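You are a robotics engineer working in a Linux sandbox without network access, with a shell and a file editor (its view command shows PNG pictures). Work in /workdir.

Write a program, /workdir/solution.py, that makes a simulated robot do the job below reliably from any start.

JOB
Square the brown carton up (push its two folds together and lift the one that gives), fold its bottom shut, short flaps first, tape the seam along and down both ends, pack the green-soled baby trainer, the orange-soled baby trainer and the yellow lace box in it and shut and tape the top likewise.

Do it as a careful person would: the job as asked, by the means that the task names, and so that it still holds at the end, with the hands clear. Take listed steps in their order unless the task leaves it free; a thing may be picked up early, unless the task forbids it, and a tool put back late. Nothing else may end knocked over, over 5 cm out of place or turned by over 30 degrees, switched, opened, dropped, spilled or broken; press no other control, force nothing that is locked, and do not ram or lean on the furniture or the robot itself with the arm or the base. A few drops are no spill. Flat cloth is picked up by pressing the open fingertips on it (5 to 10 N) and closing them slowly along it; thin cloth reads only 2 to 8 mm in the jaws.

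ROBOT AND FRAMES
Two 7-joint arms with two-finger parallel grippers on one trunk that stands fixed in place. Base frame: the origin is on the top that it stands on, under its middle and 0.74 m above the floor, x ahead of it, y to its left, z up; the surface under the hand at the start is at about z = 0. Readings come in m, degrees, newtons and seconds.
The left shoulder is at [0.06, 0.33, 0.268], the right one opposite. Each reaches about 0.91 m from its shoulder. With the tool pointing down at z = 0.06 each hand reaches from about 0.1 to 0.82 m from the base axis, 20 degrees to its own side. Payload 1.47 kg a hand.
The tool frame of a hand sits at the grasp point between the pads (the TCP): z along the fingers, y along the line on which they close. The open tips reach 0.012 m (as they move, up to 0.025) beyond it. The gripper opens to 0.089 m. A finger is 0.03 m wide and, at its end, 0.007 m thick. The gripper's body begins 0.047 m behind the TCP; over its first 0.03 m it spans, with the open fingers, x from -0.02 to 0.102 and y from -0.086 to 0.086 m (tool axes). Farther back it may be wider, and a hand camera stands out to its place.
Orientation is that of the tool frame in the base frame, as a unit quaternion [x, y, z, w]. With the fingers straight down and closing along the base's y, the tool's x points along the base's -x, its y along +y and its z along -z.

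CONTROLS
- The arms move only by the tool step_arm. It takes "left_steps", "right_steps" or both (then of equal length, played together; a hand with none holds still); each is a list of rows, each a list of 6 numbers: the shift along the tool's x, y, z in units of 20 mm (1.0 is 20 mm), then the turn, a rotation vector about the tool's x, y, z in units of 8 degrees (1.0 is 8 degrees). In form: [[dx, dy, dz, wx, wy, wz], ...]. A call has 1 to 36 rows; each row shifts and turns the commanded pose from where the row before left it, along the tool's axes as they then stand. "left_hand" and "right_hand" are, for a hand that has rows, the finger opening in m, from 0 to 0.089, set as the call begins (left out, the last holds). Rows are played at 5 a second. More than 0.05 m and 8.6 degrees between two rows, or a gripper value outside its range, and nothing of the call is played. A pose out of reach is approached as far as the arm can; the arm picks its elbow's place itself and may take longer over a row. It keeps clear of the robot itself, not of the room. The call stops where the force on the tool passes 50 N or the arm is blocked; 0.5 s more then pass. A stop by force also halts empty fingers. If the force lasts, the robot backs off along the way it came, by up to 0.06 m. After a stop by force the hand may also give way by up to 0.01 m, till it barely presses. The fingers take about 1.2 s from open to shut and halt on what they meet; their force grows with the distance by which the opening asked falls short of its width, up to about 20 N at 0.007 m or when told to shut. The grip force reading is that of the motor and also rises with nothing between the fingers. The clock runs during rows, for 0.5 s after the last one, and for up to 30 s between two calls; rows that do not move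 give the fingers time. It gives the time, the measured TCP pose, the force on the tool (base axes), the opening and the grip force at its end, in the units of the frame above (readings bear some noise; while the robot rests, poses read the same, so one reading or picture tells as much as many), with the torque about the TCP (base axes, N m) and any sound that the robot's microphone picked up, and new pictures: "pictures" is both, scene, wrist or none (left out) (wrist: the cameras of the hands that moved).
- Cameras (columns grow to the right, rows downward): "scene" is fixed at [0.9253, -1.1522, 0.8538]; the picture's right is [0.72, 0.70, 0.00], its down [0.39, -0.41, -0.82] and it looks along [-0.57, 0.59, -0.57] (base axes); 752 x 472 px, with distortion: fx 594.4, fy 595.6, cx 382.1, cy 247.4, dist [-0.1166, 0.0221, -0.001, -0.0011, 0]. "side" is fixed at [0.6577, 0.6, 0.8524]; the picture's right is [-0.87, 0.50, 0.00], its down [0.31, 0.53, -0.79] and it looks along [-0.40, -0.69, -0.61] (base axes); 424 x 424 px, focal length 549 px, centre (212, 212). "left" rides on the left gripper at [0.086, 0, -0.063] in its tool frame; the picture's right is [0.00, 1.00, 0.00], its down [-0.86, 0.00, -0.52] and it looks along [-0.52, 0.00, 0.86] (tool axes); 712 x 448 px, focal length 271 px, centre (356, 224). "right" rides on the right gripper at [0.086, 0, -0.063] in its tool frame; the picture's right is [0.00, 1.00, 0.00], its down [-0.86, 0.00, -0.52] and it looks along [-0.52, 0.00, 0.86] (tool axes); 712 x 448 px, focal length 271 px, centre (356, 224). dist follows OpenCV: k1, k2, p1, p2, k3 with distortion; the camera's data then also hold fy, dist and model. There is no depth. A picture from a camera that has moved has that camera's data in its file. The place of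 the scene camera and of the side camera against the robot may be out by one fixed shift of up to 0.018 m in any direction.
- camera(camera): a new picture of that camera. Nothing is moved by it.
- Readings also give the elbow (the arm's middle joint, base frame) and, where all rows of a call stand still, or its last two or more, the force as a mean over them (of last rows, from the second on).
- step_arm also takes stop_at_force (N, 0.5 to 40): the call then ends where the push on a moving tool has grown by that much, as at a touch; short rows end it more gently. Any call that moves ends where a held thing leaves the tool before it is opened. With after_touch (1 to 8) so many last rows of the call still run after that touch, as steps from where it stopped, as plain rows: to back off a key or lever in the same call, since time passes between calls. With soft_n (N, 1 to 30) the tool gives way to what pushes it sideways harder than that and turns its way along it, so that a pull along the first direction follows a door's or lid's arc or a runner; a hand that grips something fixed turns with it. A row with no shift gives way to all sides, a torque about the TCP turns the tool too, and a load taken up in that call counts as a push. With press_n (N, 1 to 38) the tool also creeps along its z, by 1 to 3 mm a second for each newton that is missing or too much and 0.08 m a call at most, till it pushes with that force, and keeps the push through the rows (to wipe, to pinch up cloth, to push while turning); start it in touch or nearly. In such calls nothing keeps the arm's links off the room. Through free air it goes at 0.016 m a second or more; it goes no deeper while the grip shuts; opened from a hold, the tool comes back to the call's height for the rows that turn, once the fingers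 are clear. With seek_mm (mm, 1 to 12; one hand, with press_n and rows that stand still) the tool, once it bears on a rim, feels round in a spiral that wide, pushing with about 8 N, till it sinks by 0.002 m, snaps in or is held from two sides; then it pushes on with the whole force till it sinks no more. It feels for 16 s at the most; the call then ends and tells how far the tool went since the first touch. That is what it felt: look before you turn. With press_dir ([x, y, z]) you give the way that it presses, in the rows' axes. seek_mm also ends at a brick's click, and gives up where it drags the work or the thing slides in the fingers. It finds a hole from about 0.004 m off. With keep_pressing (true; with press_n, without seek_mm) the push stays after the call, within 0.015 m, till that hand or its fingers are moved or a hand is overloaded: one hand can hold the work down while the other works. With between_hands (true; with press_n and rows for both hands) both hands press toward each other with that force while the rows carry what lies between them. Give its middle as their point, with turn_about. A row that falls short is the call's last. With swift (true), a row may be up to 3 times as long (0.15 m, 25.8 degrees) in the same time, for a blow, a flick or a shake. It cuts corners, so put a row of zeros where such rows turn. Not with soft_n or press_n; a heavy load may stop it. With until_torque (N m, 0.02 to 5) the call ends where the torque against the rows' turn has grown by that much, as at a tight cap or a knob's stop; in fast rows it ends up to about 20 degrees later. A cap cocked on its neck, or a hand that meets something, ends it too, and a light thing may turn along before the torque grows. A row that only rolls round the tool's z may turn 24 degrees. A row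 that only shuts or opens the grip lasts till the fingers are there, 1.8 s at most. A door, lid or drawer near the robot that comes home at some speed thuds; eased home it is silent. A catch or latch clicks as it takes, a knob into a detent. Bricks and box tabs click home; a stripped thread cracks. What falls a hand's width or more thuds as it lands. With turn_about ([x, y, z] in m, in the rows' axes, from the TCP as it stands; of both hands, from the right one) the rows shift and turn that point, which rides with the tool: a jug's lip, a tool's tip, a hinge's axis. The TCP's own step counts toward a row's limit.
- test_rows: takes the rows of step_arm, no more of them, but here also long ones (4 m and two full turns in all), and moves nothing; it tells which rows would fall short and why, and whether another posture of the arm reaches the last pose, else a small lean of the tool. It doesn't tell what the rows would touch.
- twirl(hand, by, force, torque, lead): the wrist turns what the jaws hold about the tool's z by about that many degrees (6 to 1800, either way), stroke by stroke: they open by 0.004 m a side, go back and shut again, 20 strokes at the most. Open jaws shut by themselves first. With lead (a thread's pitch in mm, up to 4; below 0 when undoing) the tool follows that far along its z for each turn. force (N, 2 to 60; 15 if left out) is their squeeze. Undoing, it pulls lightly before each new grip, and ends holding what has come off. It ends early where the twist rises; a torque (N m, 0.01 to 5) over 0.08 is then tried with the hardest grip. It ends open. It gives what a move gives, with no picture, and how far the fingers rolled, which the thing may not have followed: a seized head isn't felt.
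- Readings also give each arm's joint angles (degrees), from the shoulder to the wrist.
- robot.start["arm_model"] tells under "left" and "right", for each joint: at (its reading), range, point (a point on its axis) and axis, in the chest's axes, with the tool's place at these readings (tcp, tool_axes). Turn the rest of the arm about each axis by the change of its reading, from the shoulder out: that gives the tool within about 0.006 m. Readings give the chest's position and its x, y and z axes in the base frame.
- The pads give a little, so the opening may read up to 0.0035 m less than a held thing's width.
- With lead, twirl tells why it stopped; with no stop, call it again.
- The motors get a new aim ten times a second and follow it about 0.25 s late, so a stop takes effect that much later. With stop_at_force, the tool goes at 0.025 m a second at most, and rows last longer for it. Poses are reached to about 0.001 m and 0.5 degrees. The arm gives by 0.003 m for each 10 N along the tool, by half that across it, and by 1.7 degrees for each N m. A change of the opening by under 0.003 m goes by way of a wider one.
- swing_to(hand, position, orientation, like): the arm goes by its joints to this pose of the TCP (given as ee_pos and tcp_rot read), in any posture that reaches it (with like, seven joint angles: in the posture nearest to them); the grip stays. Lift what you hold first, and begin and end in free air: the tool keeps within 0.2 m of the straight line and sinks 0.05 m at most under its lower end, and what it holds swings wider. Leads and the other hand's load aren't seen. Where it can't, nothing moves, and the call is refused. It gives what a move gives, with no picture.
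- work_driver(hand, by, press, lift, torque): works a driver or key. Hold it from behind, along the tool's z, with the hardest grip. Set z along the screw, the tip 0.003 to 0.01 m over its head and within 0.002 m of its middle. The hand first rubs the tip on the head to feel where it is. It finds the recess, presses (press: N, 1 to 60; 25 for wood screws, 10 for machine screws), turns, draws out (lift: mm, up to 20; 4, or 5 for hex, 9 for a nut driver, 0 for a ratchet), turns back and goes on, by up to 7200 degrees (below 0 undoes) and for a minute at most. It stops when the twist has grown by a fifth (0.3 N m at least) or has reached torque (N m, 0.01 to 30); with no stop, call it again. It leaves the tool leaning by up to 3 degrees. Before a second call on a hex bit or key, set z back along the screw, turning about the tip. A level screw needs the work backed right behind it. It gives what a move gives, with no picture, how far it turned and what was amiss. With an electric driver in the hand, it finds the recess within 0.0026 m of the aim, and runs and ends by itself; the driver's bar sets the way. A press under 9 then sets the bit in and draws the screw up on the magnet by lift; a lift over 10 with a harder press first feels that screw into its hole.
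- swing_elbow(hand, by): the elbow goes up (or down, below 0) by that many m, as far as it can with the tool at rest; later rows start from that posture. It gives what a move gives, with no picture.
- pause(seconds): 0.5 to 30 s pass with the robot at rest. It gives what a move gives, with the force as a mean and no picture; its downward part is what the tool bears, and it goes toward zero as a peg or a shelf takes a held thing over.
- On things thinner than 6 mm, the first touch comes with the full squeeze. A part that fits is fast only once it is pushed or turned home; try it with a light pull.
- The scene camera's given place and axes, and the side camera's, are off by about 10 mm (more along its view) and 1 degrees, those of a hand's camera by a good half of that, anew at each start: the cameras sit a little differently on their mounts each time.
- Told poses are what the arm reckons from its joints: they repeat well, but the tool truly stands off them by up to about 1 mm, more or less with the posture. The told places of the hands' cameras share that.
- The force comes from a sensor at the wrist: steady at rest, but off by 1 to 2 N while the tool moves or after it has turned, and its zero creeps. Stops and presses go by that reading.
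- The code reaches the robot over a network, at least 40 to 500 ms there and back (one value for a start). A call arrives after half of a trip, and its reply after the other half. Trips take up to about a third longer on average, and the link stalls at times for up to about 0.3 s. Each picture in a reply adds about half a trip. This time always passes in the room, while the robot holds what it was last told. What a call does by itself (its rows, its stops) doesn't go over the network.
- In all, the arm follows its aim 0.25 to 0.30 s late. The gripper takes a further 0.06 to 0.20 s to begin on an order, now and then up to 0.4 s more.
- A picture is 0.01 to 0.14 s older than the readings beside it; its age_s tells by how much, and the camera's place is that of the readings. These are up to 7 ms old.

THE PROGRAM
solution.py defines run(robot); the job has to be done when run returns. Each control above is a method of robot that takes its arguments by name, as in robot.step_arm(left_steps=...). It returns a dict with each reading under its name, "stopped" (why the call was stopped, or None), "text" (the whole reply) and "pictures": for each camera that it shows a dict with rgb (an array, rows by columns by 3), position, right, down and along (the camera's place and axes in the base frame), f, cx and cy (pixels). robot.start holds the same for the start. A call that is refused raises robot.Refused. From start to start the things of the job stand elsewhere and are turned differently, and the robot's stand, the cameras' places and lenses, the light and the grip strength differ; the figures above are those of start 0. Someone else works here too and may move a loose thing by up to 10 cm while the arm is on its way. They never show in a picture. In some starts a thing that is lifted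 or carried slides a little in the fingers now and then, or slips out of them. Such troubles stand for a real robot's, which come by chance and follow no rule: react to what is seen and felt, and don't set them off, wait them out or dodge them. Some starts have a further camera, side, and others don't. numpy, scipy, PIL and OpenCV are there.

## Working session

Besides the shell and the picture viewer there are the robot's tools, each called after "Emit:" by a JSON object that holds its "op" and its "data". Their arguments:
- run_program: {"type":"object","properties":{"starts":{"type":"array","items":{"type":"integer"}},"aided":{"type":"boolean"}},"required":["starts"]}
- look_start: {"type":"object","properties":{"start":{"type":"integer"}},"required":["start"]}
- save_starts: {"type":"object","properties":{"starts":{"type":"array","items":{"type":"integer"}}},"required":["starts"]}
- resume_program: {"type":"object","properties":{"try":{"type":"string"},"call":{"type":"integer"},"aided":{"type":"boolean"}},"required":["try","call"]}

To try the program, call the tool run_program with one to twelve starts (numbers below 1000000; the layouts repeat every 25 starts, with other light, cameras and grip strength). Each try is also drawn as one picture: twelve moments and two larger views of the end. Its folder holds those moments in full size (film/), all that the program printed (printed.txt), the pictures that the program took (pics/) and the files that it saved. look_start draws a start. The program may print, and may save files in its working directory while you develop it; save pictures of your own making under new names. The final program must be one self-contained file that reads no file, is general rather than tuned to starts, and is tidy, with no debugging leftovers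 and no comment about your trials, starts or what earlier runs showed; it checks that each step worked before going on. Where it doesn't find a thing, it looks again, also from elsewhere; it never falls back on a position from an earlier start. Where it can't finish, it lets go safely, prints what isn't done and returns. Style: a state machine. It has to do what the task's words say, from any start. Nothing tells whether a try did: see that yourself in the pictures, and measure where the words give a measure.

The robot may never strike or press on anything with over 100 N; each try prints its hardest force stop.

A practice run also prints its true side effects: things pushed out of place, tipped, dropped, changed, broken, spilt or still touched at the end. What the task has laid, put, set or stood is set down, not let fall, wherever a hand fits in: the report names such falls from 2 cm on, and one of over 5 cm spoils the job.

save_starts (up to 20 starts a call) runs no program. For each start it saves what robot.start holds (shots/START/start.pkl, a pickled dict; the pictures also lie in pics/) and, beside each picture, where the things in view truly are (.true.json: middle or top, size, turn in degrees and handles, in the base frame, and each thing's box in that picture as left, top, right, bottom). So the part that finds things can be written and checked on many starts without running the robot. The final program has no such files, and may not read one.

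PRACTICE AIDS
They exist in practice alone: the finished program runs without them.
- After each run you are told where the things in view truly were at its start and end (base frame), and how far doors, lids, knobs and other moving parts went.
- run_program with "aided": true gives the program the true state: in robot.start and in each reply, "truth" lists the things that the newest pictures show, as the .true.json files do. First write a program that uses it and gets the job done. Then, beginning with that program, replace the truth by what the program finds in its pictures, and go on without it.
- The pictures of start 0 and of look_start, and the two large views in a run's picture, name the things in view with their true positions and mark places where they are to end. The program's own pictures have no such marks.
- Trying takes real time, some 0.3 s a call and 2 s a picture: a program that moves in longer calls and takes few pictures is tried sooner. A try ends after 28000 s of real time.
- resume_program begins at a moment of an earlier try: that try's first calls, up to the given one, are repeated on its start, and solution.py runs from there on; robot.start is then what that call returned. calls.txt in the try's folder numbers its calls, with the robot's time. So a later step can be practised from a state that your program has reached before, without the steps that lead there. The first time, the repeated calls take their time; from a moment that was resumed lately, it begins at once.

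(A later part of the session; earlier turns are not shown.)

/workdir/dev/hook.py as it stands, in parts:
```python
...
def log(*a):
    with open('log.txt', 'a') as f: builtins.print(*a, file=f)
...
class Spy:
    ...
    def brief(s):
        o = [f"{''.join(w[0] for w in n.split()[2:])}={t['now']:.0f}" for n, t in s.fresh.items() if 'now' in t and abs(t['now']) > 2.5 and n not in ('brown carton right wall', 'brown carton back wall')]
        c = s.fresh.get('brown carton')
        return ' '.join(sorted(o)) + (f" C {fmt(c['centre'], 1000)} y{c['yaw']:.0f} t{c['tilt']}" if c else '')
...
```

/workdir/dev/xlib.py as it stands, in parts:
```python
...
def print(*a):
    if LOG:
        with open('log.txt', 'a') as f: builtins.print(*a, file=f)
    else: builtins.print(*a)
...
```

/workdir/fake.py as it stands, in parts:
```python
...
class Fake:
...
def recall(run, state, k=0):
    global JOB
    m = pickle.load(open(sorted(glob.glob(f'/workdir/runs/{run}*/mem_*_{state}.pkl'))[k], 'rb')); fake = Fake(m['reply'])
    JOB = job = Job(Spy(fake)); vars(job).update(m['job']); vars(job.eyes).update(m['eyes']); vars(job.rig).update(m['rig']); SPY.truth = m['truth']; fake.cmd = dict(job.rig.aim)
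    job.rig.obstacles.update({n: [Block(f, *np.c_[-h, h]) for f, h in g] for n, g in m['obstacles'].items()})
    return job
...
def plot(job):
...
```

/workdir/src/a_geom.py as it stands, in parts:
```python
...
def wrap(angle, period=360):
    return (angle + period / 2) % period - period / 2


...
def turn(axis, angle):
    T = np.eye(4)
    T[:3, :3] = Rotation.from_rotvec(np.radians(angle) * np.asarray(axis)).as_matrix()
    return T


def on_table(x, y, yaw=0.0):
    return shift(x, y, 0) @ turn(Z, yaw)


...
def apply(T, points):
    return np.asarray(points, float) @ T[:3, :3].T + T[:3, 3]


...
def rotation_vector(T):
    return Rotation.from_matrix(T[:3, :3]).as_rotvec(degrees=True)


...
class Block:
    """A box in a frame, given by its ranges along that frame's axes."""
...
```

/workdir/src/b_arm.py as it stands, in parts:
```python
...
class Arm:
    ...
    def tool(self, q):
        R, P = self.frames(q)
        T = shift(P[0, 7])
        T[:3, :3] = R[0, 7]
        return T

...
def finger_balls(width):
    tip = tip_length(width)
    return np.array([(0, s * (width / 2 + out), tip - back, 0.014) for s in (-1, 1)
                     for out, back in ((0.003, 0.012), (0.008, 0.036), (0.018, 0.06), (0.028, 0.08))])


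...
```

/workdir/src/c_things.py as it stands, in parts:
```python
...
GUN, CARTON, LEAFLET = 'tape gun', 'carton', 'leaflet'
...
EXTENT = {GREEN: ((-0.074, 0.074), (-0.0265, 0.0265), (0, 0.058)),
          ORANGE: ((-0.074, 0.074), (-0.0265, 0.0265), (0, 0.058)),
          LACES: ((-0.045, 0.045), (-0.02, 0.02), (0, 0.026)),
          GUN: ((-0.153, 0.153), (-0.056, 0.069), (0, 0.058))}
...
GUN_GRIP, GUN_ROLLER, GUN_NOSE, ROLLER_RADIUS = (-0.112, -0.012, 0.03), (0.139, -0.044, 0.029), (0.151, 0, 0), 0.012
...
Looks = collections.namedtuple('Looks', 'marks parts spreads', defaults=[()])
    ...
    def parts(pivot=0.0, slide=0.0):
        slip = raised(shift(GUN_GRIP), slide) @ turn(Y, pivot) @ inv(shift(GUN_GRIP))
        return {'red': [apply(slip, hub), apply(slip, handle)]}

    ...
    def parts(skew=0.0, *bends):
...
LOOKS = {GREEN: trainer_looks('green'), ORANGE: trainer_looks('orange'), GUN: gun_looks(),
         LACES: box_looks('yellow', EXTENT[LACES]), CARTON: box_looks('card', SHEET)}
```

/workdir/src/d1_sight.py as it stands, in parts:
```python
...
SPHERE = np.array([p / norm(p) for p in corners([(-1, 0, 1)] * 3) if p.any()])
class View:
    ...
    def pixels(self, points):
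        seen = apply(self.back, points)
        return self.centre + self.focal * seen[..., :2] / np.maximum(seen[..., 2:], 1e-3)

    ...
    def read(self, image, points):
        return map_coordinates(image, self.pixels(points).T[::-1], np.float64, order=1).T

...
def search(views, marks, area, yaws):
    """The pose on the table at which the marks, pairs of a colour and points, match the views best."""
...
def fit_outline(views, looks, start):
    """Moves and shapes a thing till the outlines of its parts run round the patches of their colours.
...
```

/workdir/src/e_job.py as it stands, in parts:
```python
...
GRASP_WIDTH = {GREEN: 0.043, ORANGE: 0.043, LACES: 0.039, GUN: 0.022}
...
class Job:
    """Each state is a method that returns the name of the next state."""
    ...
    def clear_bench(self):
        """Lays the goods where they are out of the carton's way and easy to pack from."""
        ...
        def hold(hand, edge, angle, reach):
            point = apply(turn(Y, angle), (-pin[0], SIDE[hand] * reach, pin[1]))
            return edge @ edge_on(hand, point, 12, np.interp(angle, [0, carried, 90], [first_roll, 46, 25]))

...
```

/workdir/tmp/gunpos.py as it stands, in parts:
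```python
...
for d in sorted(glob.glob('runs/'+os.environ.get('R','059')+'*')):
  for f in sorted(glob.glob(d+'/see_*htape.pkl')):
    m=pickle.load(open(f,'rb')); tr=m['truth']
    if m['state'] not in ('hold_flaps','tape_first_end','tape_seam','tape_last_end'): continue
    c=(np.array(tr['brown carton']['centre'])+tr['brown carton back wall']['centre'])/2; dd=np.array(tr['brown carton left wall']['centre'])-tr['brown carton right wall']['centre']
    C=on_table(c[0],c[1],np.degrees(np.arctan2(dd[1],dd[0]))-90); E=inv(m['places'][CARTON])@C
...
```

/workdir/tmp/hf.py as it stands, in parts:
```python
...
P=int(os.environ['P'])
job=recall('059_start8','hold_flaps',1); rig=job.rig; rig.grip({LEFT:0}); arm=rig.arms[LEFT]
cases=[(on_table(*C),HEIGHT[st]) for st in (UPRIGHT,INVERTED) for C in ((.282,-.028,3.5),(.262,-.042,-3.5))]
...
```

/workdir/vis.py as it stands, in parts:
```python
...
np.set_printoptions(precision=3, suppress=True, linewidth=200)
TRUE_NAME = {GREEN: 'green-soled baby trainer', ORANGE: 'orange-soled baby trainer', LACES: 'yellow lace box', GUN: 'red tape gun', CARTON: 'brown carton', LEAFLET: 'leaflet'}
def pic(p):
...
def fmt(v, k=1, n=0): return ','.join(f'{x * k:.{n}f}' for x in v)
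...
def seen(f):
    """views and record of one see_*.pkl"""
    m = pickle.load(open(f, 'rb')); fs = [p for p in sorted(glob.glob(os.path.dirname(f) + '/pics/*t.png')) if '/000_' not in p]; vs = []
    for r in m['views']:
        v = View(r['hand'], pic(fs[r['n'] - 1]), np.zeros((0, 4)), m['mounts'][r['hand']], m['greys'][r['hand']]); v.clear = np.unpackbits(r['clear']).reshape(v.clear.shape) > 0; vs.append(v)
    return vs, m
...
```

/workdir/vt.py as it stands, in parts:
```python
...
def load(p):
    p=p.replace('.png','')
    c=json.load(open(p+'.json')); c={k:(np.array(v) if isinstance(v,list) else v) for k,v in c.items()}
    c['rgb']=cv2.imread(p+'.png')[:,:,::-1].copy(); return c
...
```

```bash
cd /workdir && sed -n 50,70p vis.py; cat > tmp/ih.py <<'EOF'
from vis import *
P=int(os.environ['P'])
def bare(v,m,w):
    T=m['T']@m['hold']; fb=finger_balls(w); hid=np.zeros(v.clear.shape,np.uint8)
    for pts in apply(T,fb[:,:3])[:,None]+(fb[:,3,None,None]+.006)*SPHERE:
        if apply(v.back,pts)[:,2].min()>.01: cv2.fillConvexPoly(hid,cv2.convexHull(v.pixels(pts).astype(np.int32)),1)
    v.clear=hid==0
def inhand(v,name,tool,hold):
    pads=turn(X,90); parts={c:[apply(inv(hold@pads),p) for p in g] for c,g in LOOKS[name].parts().items()}
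    fit,place,_=fit_outline([v],Looks([],lambda:parts),tool@pads); return fit,hold@pads@inv(place)@tool
if __name__=='__main__':
  for d in sorted(glob.glob('runs/059*'))[P::2]:
    o=[]
    for f in sorted(glob.glob(d+'/see_*_h%s*.pkl'%os.environ['N']))[:int(os.environ.get('K',99))]:
        vs,m=seen(f); v=vs[0]; name=m['name']; bare(v,m,GRASP_WIDTH[name]); tool=m['T']@m['hold']
        fit,h=inhand(v,name,tool,m['hold']); c=np.array((-.002,.005,.029) if name==GUN else (0,0,EXTENT[name][2][1]/2)); D=m['hold']@inv(h)
        e=apply(inv(m['T']),m['truth'][TRUE_NAME[name]]['centre'])-c; g=apply(D,c)-c
        o.append(f"q{fit*10:.0f} {fmt(e[::2],1e3)}/{fmt(g[::2],1e3)}/{rotation_vector(D)[1]:.0f}"+(f" r{(apply(D,GUN_ROLLER)-GUN_ROLLER)[2]*1e3:.0f}" if name==GUN else ''))
    if o: print(d[-7:],*o,sep=' | ')
EOF
N=tape K=4 ./par tmp/ih.py; N=lace K=6 ./par tmp/ih.py;  N=gree K=4 ./par tmp/ih.py; N=oran K=4 ./par tmp/ih.py
```

```text
    m = pickle.load(open(f, 'rb')); fs = [p for p in sorted(glob.glob(os.path.dirname(f) + '/pics/*t.png')) if '/000_' not in p]; vs = []
    for r in m['views']:
        v = View(r['hand'], pic(fs[r['n'] - 1]), np.zeros((0, 4)), m['mounts'][r['hand']], m['greys'][r['hand']]); v.clear = np.unpackbits(r['clear']).reshape(v.clear.shape) > 0; vs.append(v)
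    return vs, m
def crop(im, v, T, w=300, h=220):
    u = v.pixels(T[:3, 3] + .03 * Z); return cv2.getRectSubPix(im, (w, h), (float(u[0]), float(u[1])))
start16 | q9 2,-1/0,-2/0 r-2 | q8 3,-4/5,-5/1 r-8 | q7 3,-3/7,-6/1 r-8 | q8 3,-2/2,-3/2 r-7
start22 | q5 3,0/-1,-1/-0 r0 | q6 3,-3/2,-3/1 r-6 | q8 3,-3/4,-4/1 r-7 | q5 3,-2/-3,0/3 r-8
start11 | q9 5,-0/1,-2/0 r-3 | q8 4,-5/4,-6/2 r-11 | q9 3,-5/4,-6/2 r-11 | q9 3,-5/-1,-2/3 r-10
start13 | q9 1,0/2,-2/-1 r-1 | q9 3,-5/2,-7/3 r-14 | q7 6,-5/10,-9/3 r-16 | q9 6,-6/3,-4/4 r-14
_start2 | q9 3,0/3,-2/-0 r-1 | q9 3,-3/3,-5/2 r-9 | q10 3,-3/4,-5/2 r-10 | q10 3,-3/0,-2/3 r-9
_start8 | q9 2,0/-1,-0/-0 r-0 | q8 3,-2/6,-5/1 r-7 | q8 3,-2/6,-5/1 r-7 | q10 3,-2/1,-1/2 r-7
start10 | q6 -6,-20/17,-22/15 | q5 -7,-21/20,-24/15 | q9 -4,-17/-2,13/-51
start12 | q6 -1,-0/1,-11/-19 | q7 -2,-0/1,-10/-16
start16 | q6 -3,-1/-2,-2/10 | q5 -3,-0/-2,-1/13 | q10 -0,-0/-4,-3/2 | q10 1,-0/-2,-2/1
start22 | q9 1,0/7,-7/-5 | q9 2,0/7,-8/-5 | q8 -2,-1/-7,-5/2 | q10 -1,-0/-4,-4/1
_start6 | q6 -13,-25/41,17/-22 | q5 -13,-25/1,0/-35 | q9 -12,-25/-5,0/-45
start11 | q10 -1,0/-3,-1/0 | q10 -1,0/-5,-2/1 | q6 2,-2/-0,-7/5 | q9 -0,0/-1,-3/6 | q9 1,0/0,1/-2 | q10 -0,-0/4,-2/-1
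start13 | q9 -0,-0/2,-2/-0 | q10 1,-1/6,-3/-1 | q6 -1,-3/-1,-8/7 | q6 -1,-3/-70,-48/-41 | q10 0,-0/4,-3/-2 | q10 1,-0/2,-3/-1
_start2 | q6 1,-0/12,-23/-6 | q4 1,-0/1,-3/-5
_start4 | q10 -12,-24/117,0/-1 | q0 -11,-24/0,-0/-0 | q10 -9,-21/218,17/-34
_start8 | q6 0,-5/-0,-21/-0 | q6 1,-5/-1,-14/9 | q10 2,-1/-2,-2/1 | q8 1,-4/-4,-8/-0
start10 | q4 -1,0/-7,2/-3 | q2 -1,-0/-10,-8/-13
start12 | q10 -0,0/3362,-8374/60 | q1 0,0/-17,-1/-6
start16 | q2 0,-3/-5,7/9 | q2 -0,-2/-12,45/21 | q6 0,0/-4,-8/-11 | q2 0,-1/-1,0/-7
start22 | q4 1,-3/3,14/-8 | q3 0,-2/1,4/3 | q5 -2,-0/-1,-8/-5 | q3 -2,-1/-7,32/-42
_start6 | q6 -0,0/-3,-7/-6 | q4 -0,-0/-2,-4/1
start11 | q5 -1,-0/-2,-5/-2 | q5 -1,-0/-1,-5/0 | q6 -0,-0/-1,-1/2 | q3 -0,-1/-6,40/-48
start13 | q6 -0,-0/0,-1/3 | q5 -1,0/0,-2/5 | q5 -1,0/-3,-6/-4 | q2 -2,1/12,35/-44
_start2 | q5 0,-0/-3,-5/4 | q4 -0,-1/-2,-2/3
_start4 | q4 1,-1/-2,-3/3 | q3 1,-1/-1,-2/2
_start8 | q5 -1,0/-0,-6/-1 | q4 -1,-0/1,-0/4 | q5 -1,-0/-1,-4/-0 | q1 -1,1/0,0/0
start10 | q5 -1,-0/-9,-5/0 | q5 -1,-0/2,1/8
start12 | q3 0,0/-2,2/-0 | q5 -0,1/-3,7/-2
start16 | q4 -0,-0/-2,-1/1 | q5 1,-1/-2,3/1 | q5 1,0/-1,-2/1 | q3 0,1/0,-0/2
start22 | q5 3,-1/-3,-2/2 | q4 3,-1/-2,3/1 | q5 -2,-0/-0,-3/4 | q4 -4,-0/2,-2/5
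_start6 | q6 1,-0/3,-0/4 | q5 2,-1/4,0/4
start11 | q5 -1,0/-2,-4/5 | q4 -1,0/-1,-5/6 | q4 2,2/1,-1/4 | q4 1,3/-7,0/-0
start13 | q5 -2,-1/-0,-2/4 | q6 -2,-0/-2,-4/-2 | q5 -2,-1/-1,-2/3 | q3 -1,-4/-2,-0/-19
_start2 | q6 -1,0/1,0/1 | q5 -1,0/1,-1/1
_start4 | q6 -3,1/-2,-1/1 | q6 -2,-0/-2,-2/1
_start8 | q3 1,-1/-5,-7/13 | q4 -0,-3/-5,3/2 | q6 -1,0/-0,-2/3 | q3 -0,0/-2,6/-17
```

```bash
cd /workdir && python3 - <<'EOF'
exec(open('fake.py').read())
ims=[]
for r in ['059_start%d/'%s for s in (2,11,13,12,22)]+['058_start17/']:
    try: job=recall(r[:-1]+'/../'+r[:-1] if 0 else r[:-2]+'['+r[-2]+']','clear_bench') if 0 else None
    except: pass
    f=sorted(glob.glob('runs/'+r+'mem_*clear_bench.pkl'))
    if not f: ims.append(ims[0]*0); continue
    m=pickle.load(open(f[0],'rb')); job=Job(Spy(Fake(m['reply']))); vars(job.eyes).update(m['eyes']); job.rig.obstacles.update({n: [Block(f, *np.c_[-h, h]) for f, h in g] for n, g in m['obstacles'].items()})
    t=m['truth']['notebook']; print(t['size']); job.rig.obstacles['tn']=[Block(on_table(*t['centre'][:2],t['yaw']),*np.outer(t['size'],(-.5,.5)))]
    ims.append(plot(job)[:,:420])
cv2.imwrite('tmp/m.png',np.vstack([np.hstack(ims[:3]),np.hstack(ims[3:])]))
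EOF
```

```text
[0.155, 0.21, 0.013]
[0.155, 0.21, 0.013]
[0.155, 0.21, 0.013]
[0.155, 0.21, 0.013]
[0.155, 0.21, 0.013]
```

View /workdir/tmp/m.png

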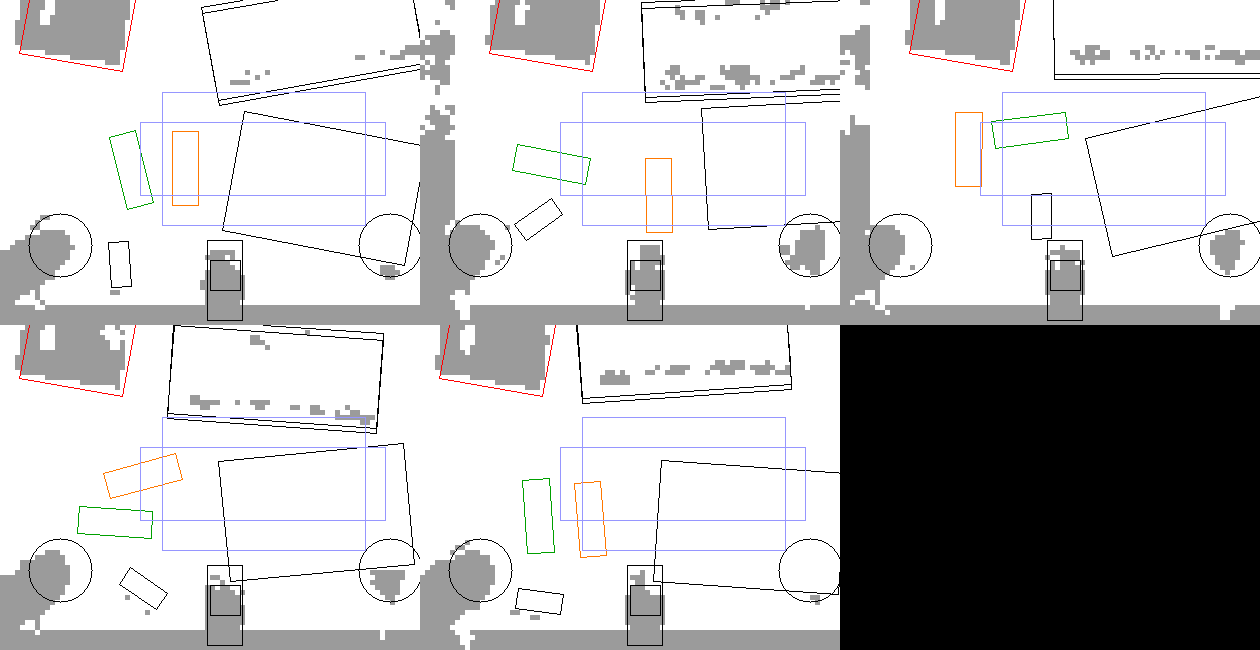

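```bash
cd /workdir && python3 - <<'EOF'
import glob,re
for d in sorted(glob.glob('runs/05[3-9]*')):
    st='';o=''
    for l in open(d+'/log.txt'):
        if l.startswith('=='):
            if o: print(d[5:],o)
            o=''; st=l.split()[1]
        m=re.match(r' +\d+ st r (-?\d+),(-?\d+),(-?\d+) F (\S+)',l)
        if st=='tape_first_end' and m:
            h=re.search(r'heard: ([a-z, ]*)',l); F=m[4].split(',')
            if h or abs(int(F[1]))>=4: o+=f" {m[2]},{m[3]}:{F[1]}"+(''.join(dict(rip='.',snap='S').get(w.strip().split(' ')[0],'?') for w in h[1].split(',')) if h else '')
EOF
```

```text
055_start9  86,293:4 85,294:4 84,294:4. 84,310:4.S. 84,325:4. 84,342:4. 84,362:-0. 59,362:1.
057_start1  89,370:4 89,370:4 87,369:4 87,384:4. 88,399:4. 87,414:4. 86,436:1. 60,437:1.
057_start3  92,369:4 91,370:4 91,384:4. 91,399:4. 91,414:4. 88,436:1. 62,436:1.
057_start3  99,294:4 97,294:4 96,295:4 94,295:5 95,309:5. 94,324:4 94,338:5 91,362:1S. 65,362:2.
057_start7  91,369:4 91,369:4 90,384:4 90,399:4. 90,414:4. 87,435:1. 62,435:1.
057_start7  97,294:4 97,309:4. 96,324:4S. 96,338:4. 93,361:0. 67,361:1.
059_start11  91,369:4 90,384:4 90,398:4 90,412:4 86,437:1. 60,437:1.
059_start11  88,294:4 87,294:5 87,308:5.S. 87,323:5. 87,338:4.
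059_start11  93,294:4. 92,308:4.S. 92,323:4. 91,338:4.
059_start13  90,399:3. 90,413:4. 88,440:0. 62,440:0.
059_start13  96,293:4 96,308:4 96,323:4 95,338:4
059_start16  92,384:2. 90,399:3. 90,413:3. 87,437:-0. 61,437:0.
059_start16  88,338:3. 86,362:-1. 60,362:0.
059_start2  92,399:2. 92,413:2. 89,436:-2. 64,436:-1.
059_start22  93,369:4 93,384:4 92,398:4 92,413:4. 88,437:1. 62,437:2.
059_start22  95,294:4 93,294:4. 93,308:4.S. 93,323:4. 92,338:5. 88,363:1. 63,363:1.
059_start8  88,370:4 87,384:4. 88,398:4. 86,413:4. 83,436:1. 57,436:1.
059_start8  90,293:4 89,322:4 88,337:4
```

```bash
cd /workdir && python3 - <<'EOF'
from vis import *
import re
for d in sorted(glob.glob('runs/059*')):
  L=open(d+'/log.txt').read()
  for f in sorted(glob.glob(d+'/see_*htape.pkl')):
    m=pickle.load(open(f,'rb')); tr=m['truth']
    if m['state']!='hold_flaps': continue
    n=int(f.split('_')[2]); seg=L[L.index(f'== tape_first_end t=',L.index(f' {n-1} st')):]; seg=re.split('rolled|EXC',seg)[0]
    W=max((tr['brown carton left wall'],tr['brown carton right wall']),key=lambda t:t['centre'][1]); ax=m['T'][:3,2]
    e=apply(inv(m['T']),tr['red tape gun']['centre'])-(-.002,.005,.029)
    pts=re.findall(r'st r (-?\d+),(-?\d+),(-?\d+) F \S+?,(-?\d+),\S+ w\d+ \| *(heard.*)?',seg)
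    print(d[-7:],m['stance'][:3],'wall yaw',W['yaw'],'gun',f"{np.degrees(np.arctan2(ax[1],ax[0])):.1f}",'diff',f"{wrap(W['yaw']-np.degrees(np.arctan2(ax[1],ax[0])),90):.1f}",'e',fmt(e,1e3),'wx',f"{(W['centre'][0]-apply(m['T'],np.array(GUN_ROLLER)+e*(1,1,2.24))[0])*1e3:.0f}",' '.join(p[3]+'.'*p[4].count('rip')+'S'*p[4].count('snap') for p in pts))
EOF
```

```text
Traceback (most recent call last):
  File "<stdin>", line 12, in <module>
KeyError: 'yaw'
```

```bash
cd /workdir && cat > tmp/fe.py <<'EOF'
from vis import *
import re
for d in sorted(glob.glob('runs/'+os.environ.get('R','059')+'*')):
  L=open(d+'/log.txt').read()
  for f in sorted(glob.glob(d+'/see_*htape.pkl')):
    m=pickle.load(open(f,'rb')); tr=m['truth']
    if m['state']!='hold_flaps': continue
    n=int(f.split('_')[2]); seg=L[L.index(f'== tape_first_end t=',L.index(f' {n-1} st')):]; seg=re.split('rolled|EXC',seg)[0]
    W=max((tr['brown carton left wall'],tr['brown carton right wall']),key=lambda t:t['centre'][1]); ax=m['T'][:3,2]; a=np.subtract(tr['brown carton']['centre'],tr['brown carton back wall']['centre']); wy=wrap(np.degrees(np.arctan2(a[1],a[0])),180); gy=wrap(np.degrees(np.arctan2(ax[1],ax[0])),180)
    e=apply(inv(m['T']),tr['red tape gun']['centre'])-(-.002,.005,.029)
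    pts=re.findall(r'st r (-?\d+),(-?\d+),(-?\d+) F \S+?,(-?\d+),\S+ w\d+ \| *(heard.*)?',seg)
    print(d[-7:],m['stance'][:3],f'wall {wy:.1f} gun {gy:.1f} diff {wy-gy:.1f} now',[round(t['now'],1) for k,t in tr.items() if 'wall' in k and 'now' in t],'e',fmt(e,1e3),'wx',f"{(W['centre'][0]-apply(m['T'],np.array(GUN_ROLLER)+e*(1,1,2.24))[0])*1e3:.0f}",' '.join(p[3]+'.'*p[4].count('rip')+'S'*p[4].count('snap') for p in pts))
EOF
python3 - < tmp/fe.py
```

```text
start11 inv wall 0.7 gun 2.9 diff -2.2 now [91.9, 88.1, 88.1] e 3,0,-5 wx 12 0 0 2 3 3 4 4 4 4 0
start11 upr wall 4.1 gun 2.4 diff 1.7 now [92.6, 87.4, 87.4] e 3,-1,-6 wx 13 1 1 3 3 4 5 5..S 5. 4. 1
start11 upr wall 4.5 gun 3.2 diff 1.3 now [92.4, 87.6, 87.6] e 3,-1,-6 wx 16 0 0 3 3 3 4. 4..S 4. 4. 0
start13 inv wall -1.5 gun 1.0 diff -2.5 now [92.6, 87.4, 87.4] e 6,0,-5 wx 12 -0 -0 1 2 3 3 3 3. 4. -0
start13 upr wall 4.1 gun 1.5 diff 2.6 now [92.6, 87.4, 87.4] e 3,-0,-6 wx 14 0 0 2 2 3 4 4 4 4 -0
start16 inv wall -0.4 gun 2.3 diff -2.7 now [87.4, 92.6, 87.4] e 3,-1,-3 wx 7 -1 -1 1 2 2 3 3 2. 3. 3. -1
start16 upr wall 6.0 gun 3.9 diff 2.1 now [87.5, 92.5, 87.5] e 2,-1,-2 wx 9 -1 -1 1 2 2 3 3 3 3. -1
_start2 inv wall 1.1 gun 3.5 diff -2.4 now [87.4, 92.6, 87.4] e 3,-0,-3 wx 8 -2 -2 0 0 1 2 2 2. 2. -2
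start22 inv wall 0.0 gun 2.4 diff -2.4 now [87.4, 92.6, 87.4] e 3,-1,-3 wx 8 0 0 2 2 4 4 4 4. 0
start22 upr wall 5.6 gun 3.6 diff 2.0 now [87.5, 92.5, 87.4] e 4,-1,-3 wx 10 0 1 2 3 4 4. 4..S 4. 5. 0
_start8 inv wall -1.1 gun 1.7 diff -2.8 now [92.6, 87.4, 87.4] e 3,-1,-2 wx 6 0 0 2 2 3 4 4. 4. 4. -0
_start8 upr wall 6.4 gun 4.3 diff 2.1 now [92.5, 87.5, 87.4] e 2,-0,-1 wx 5 -0 0 2 2 3 4 3 4 4 0
```

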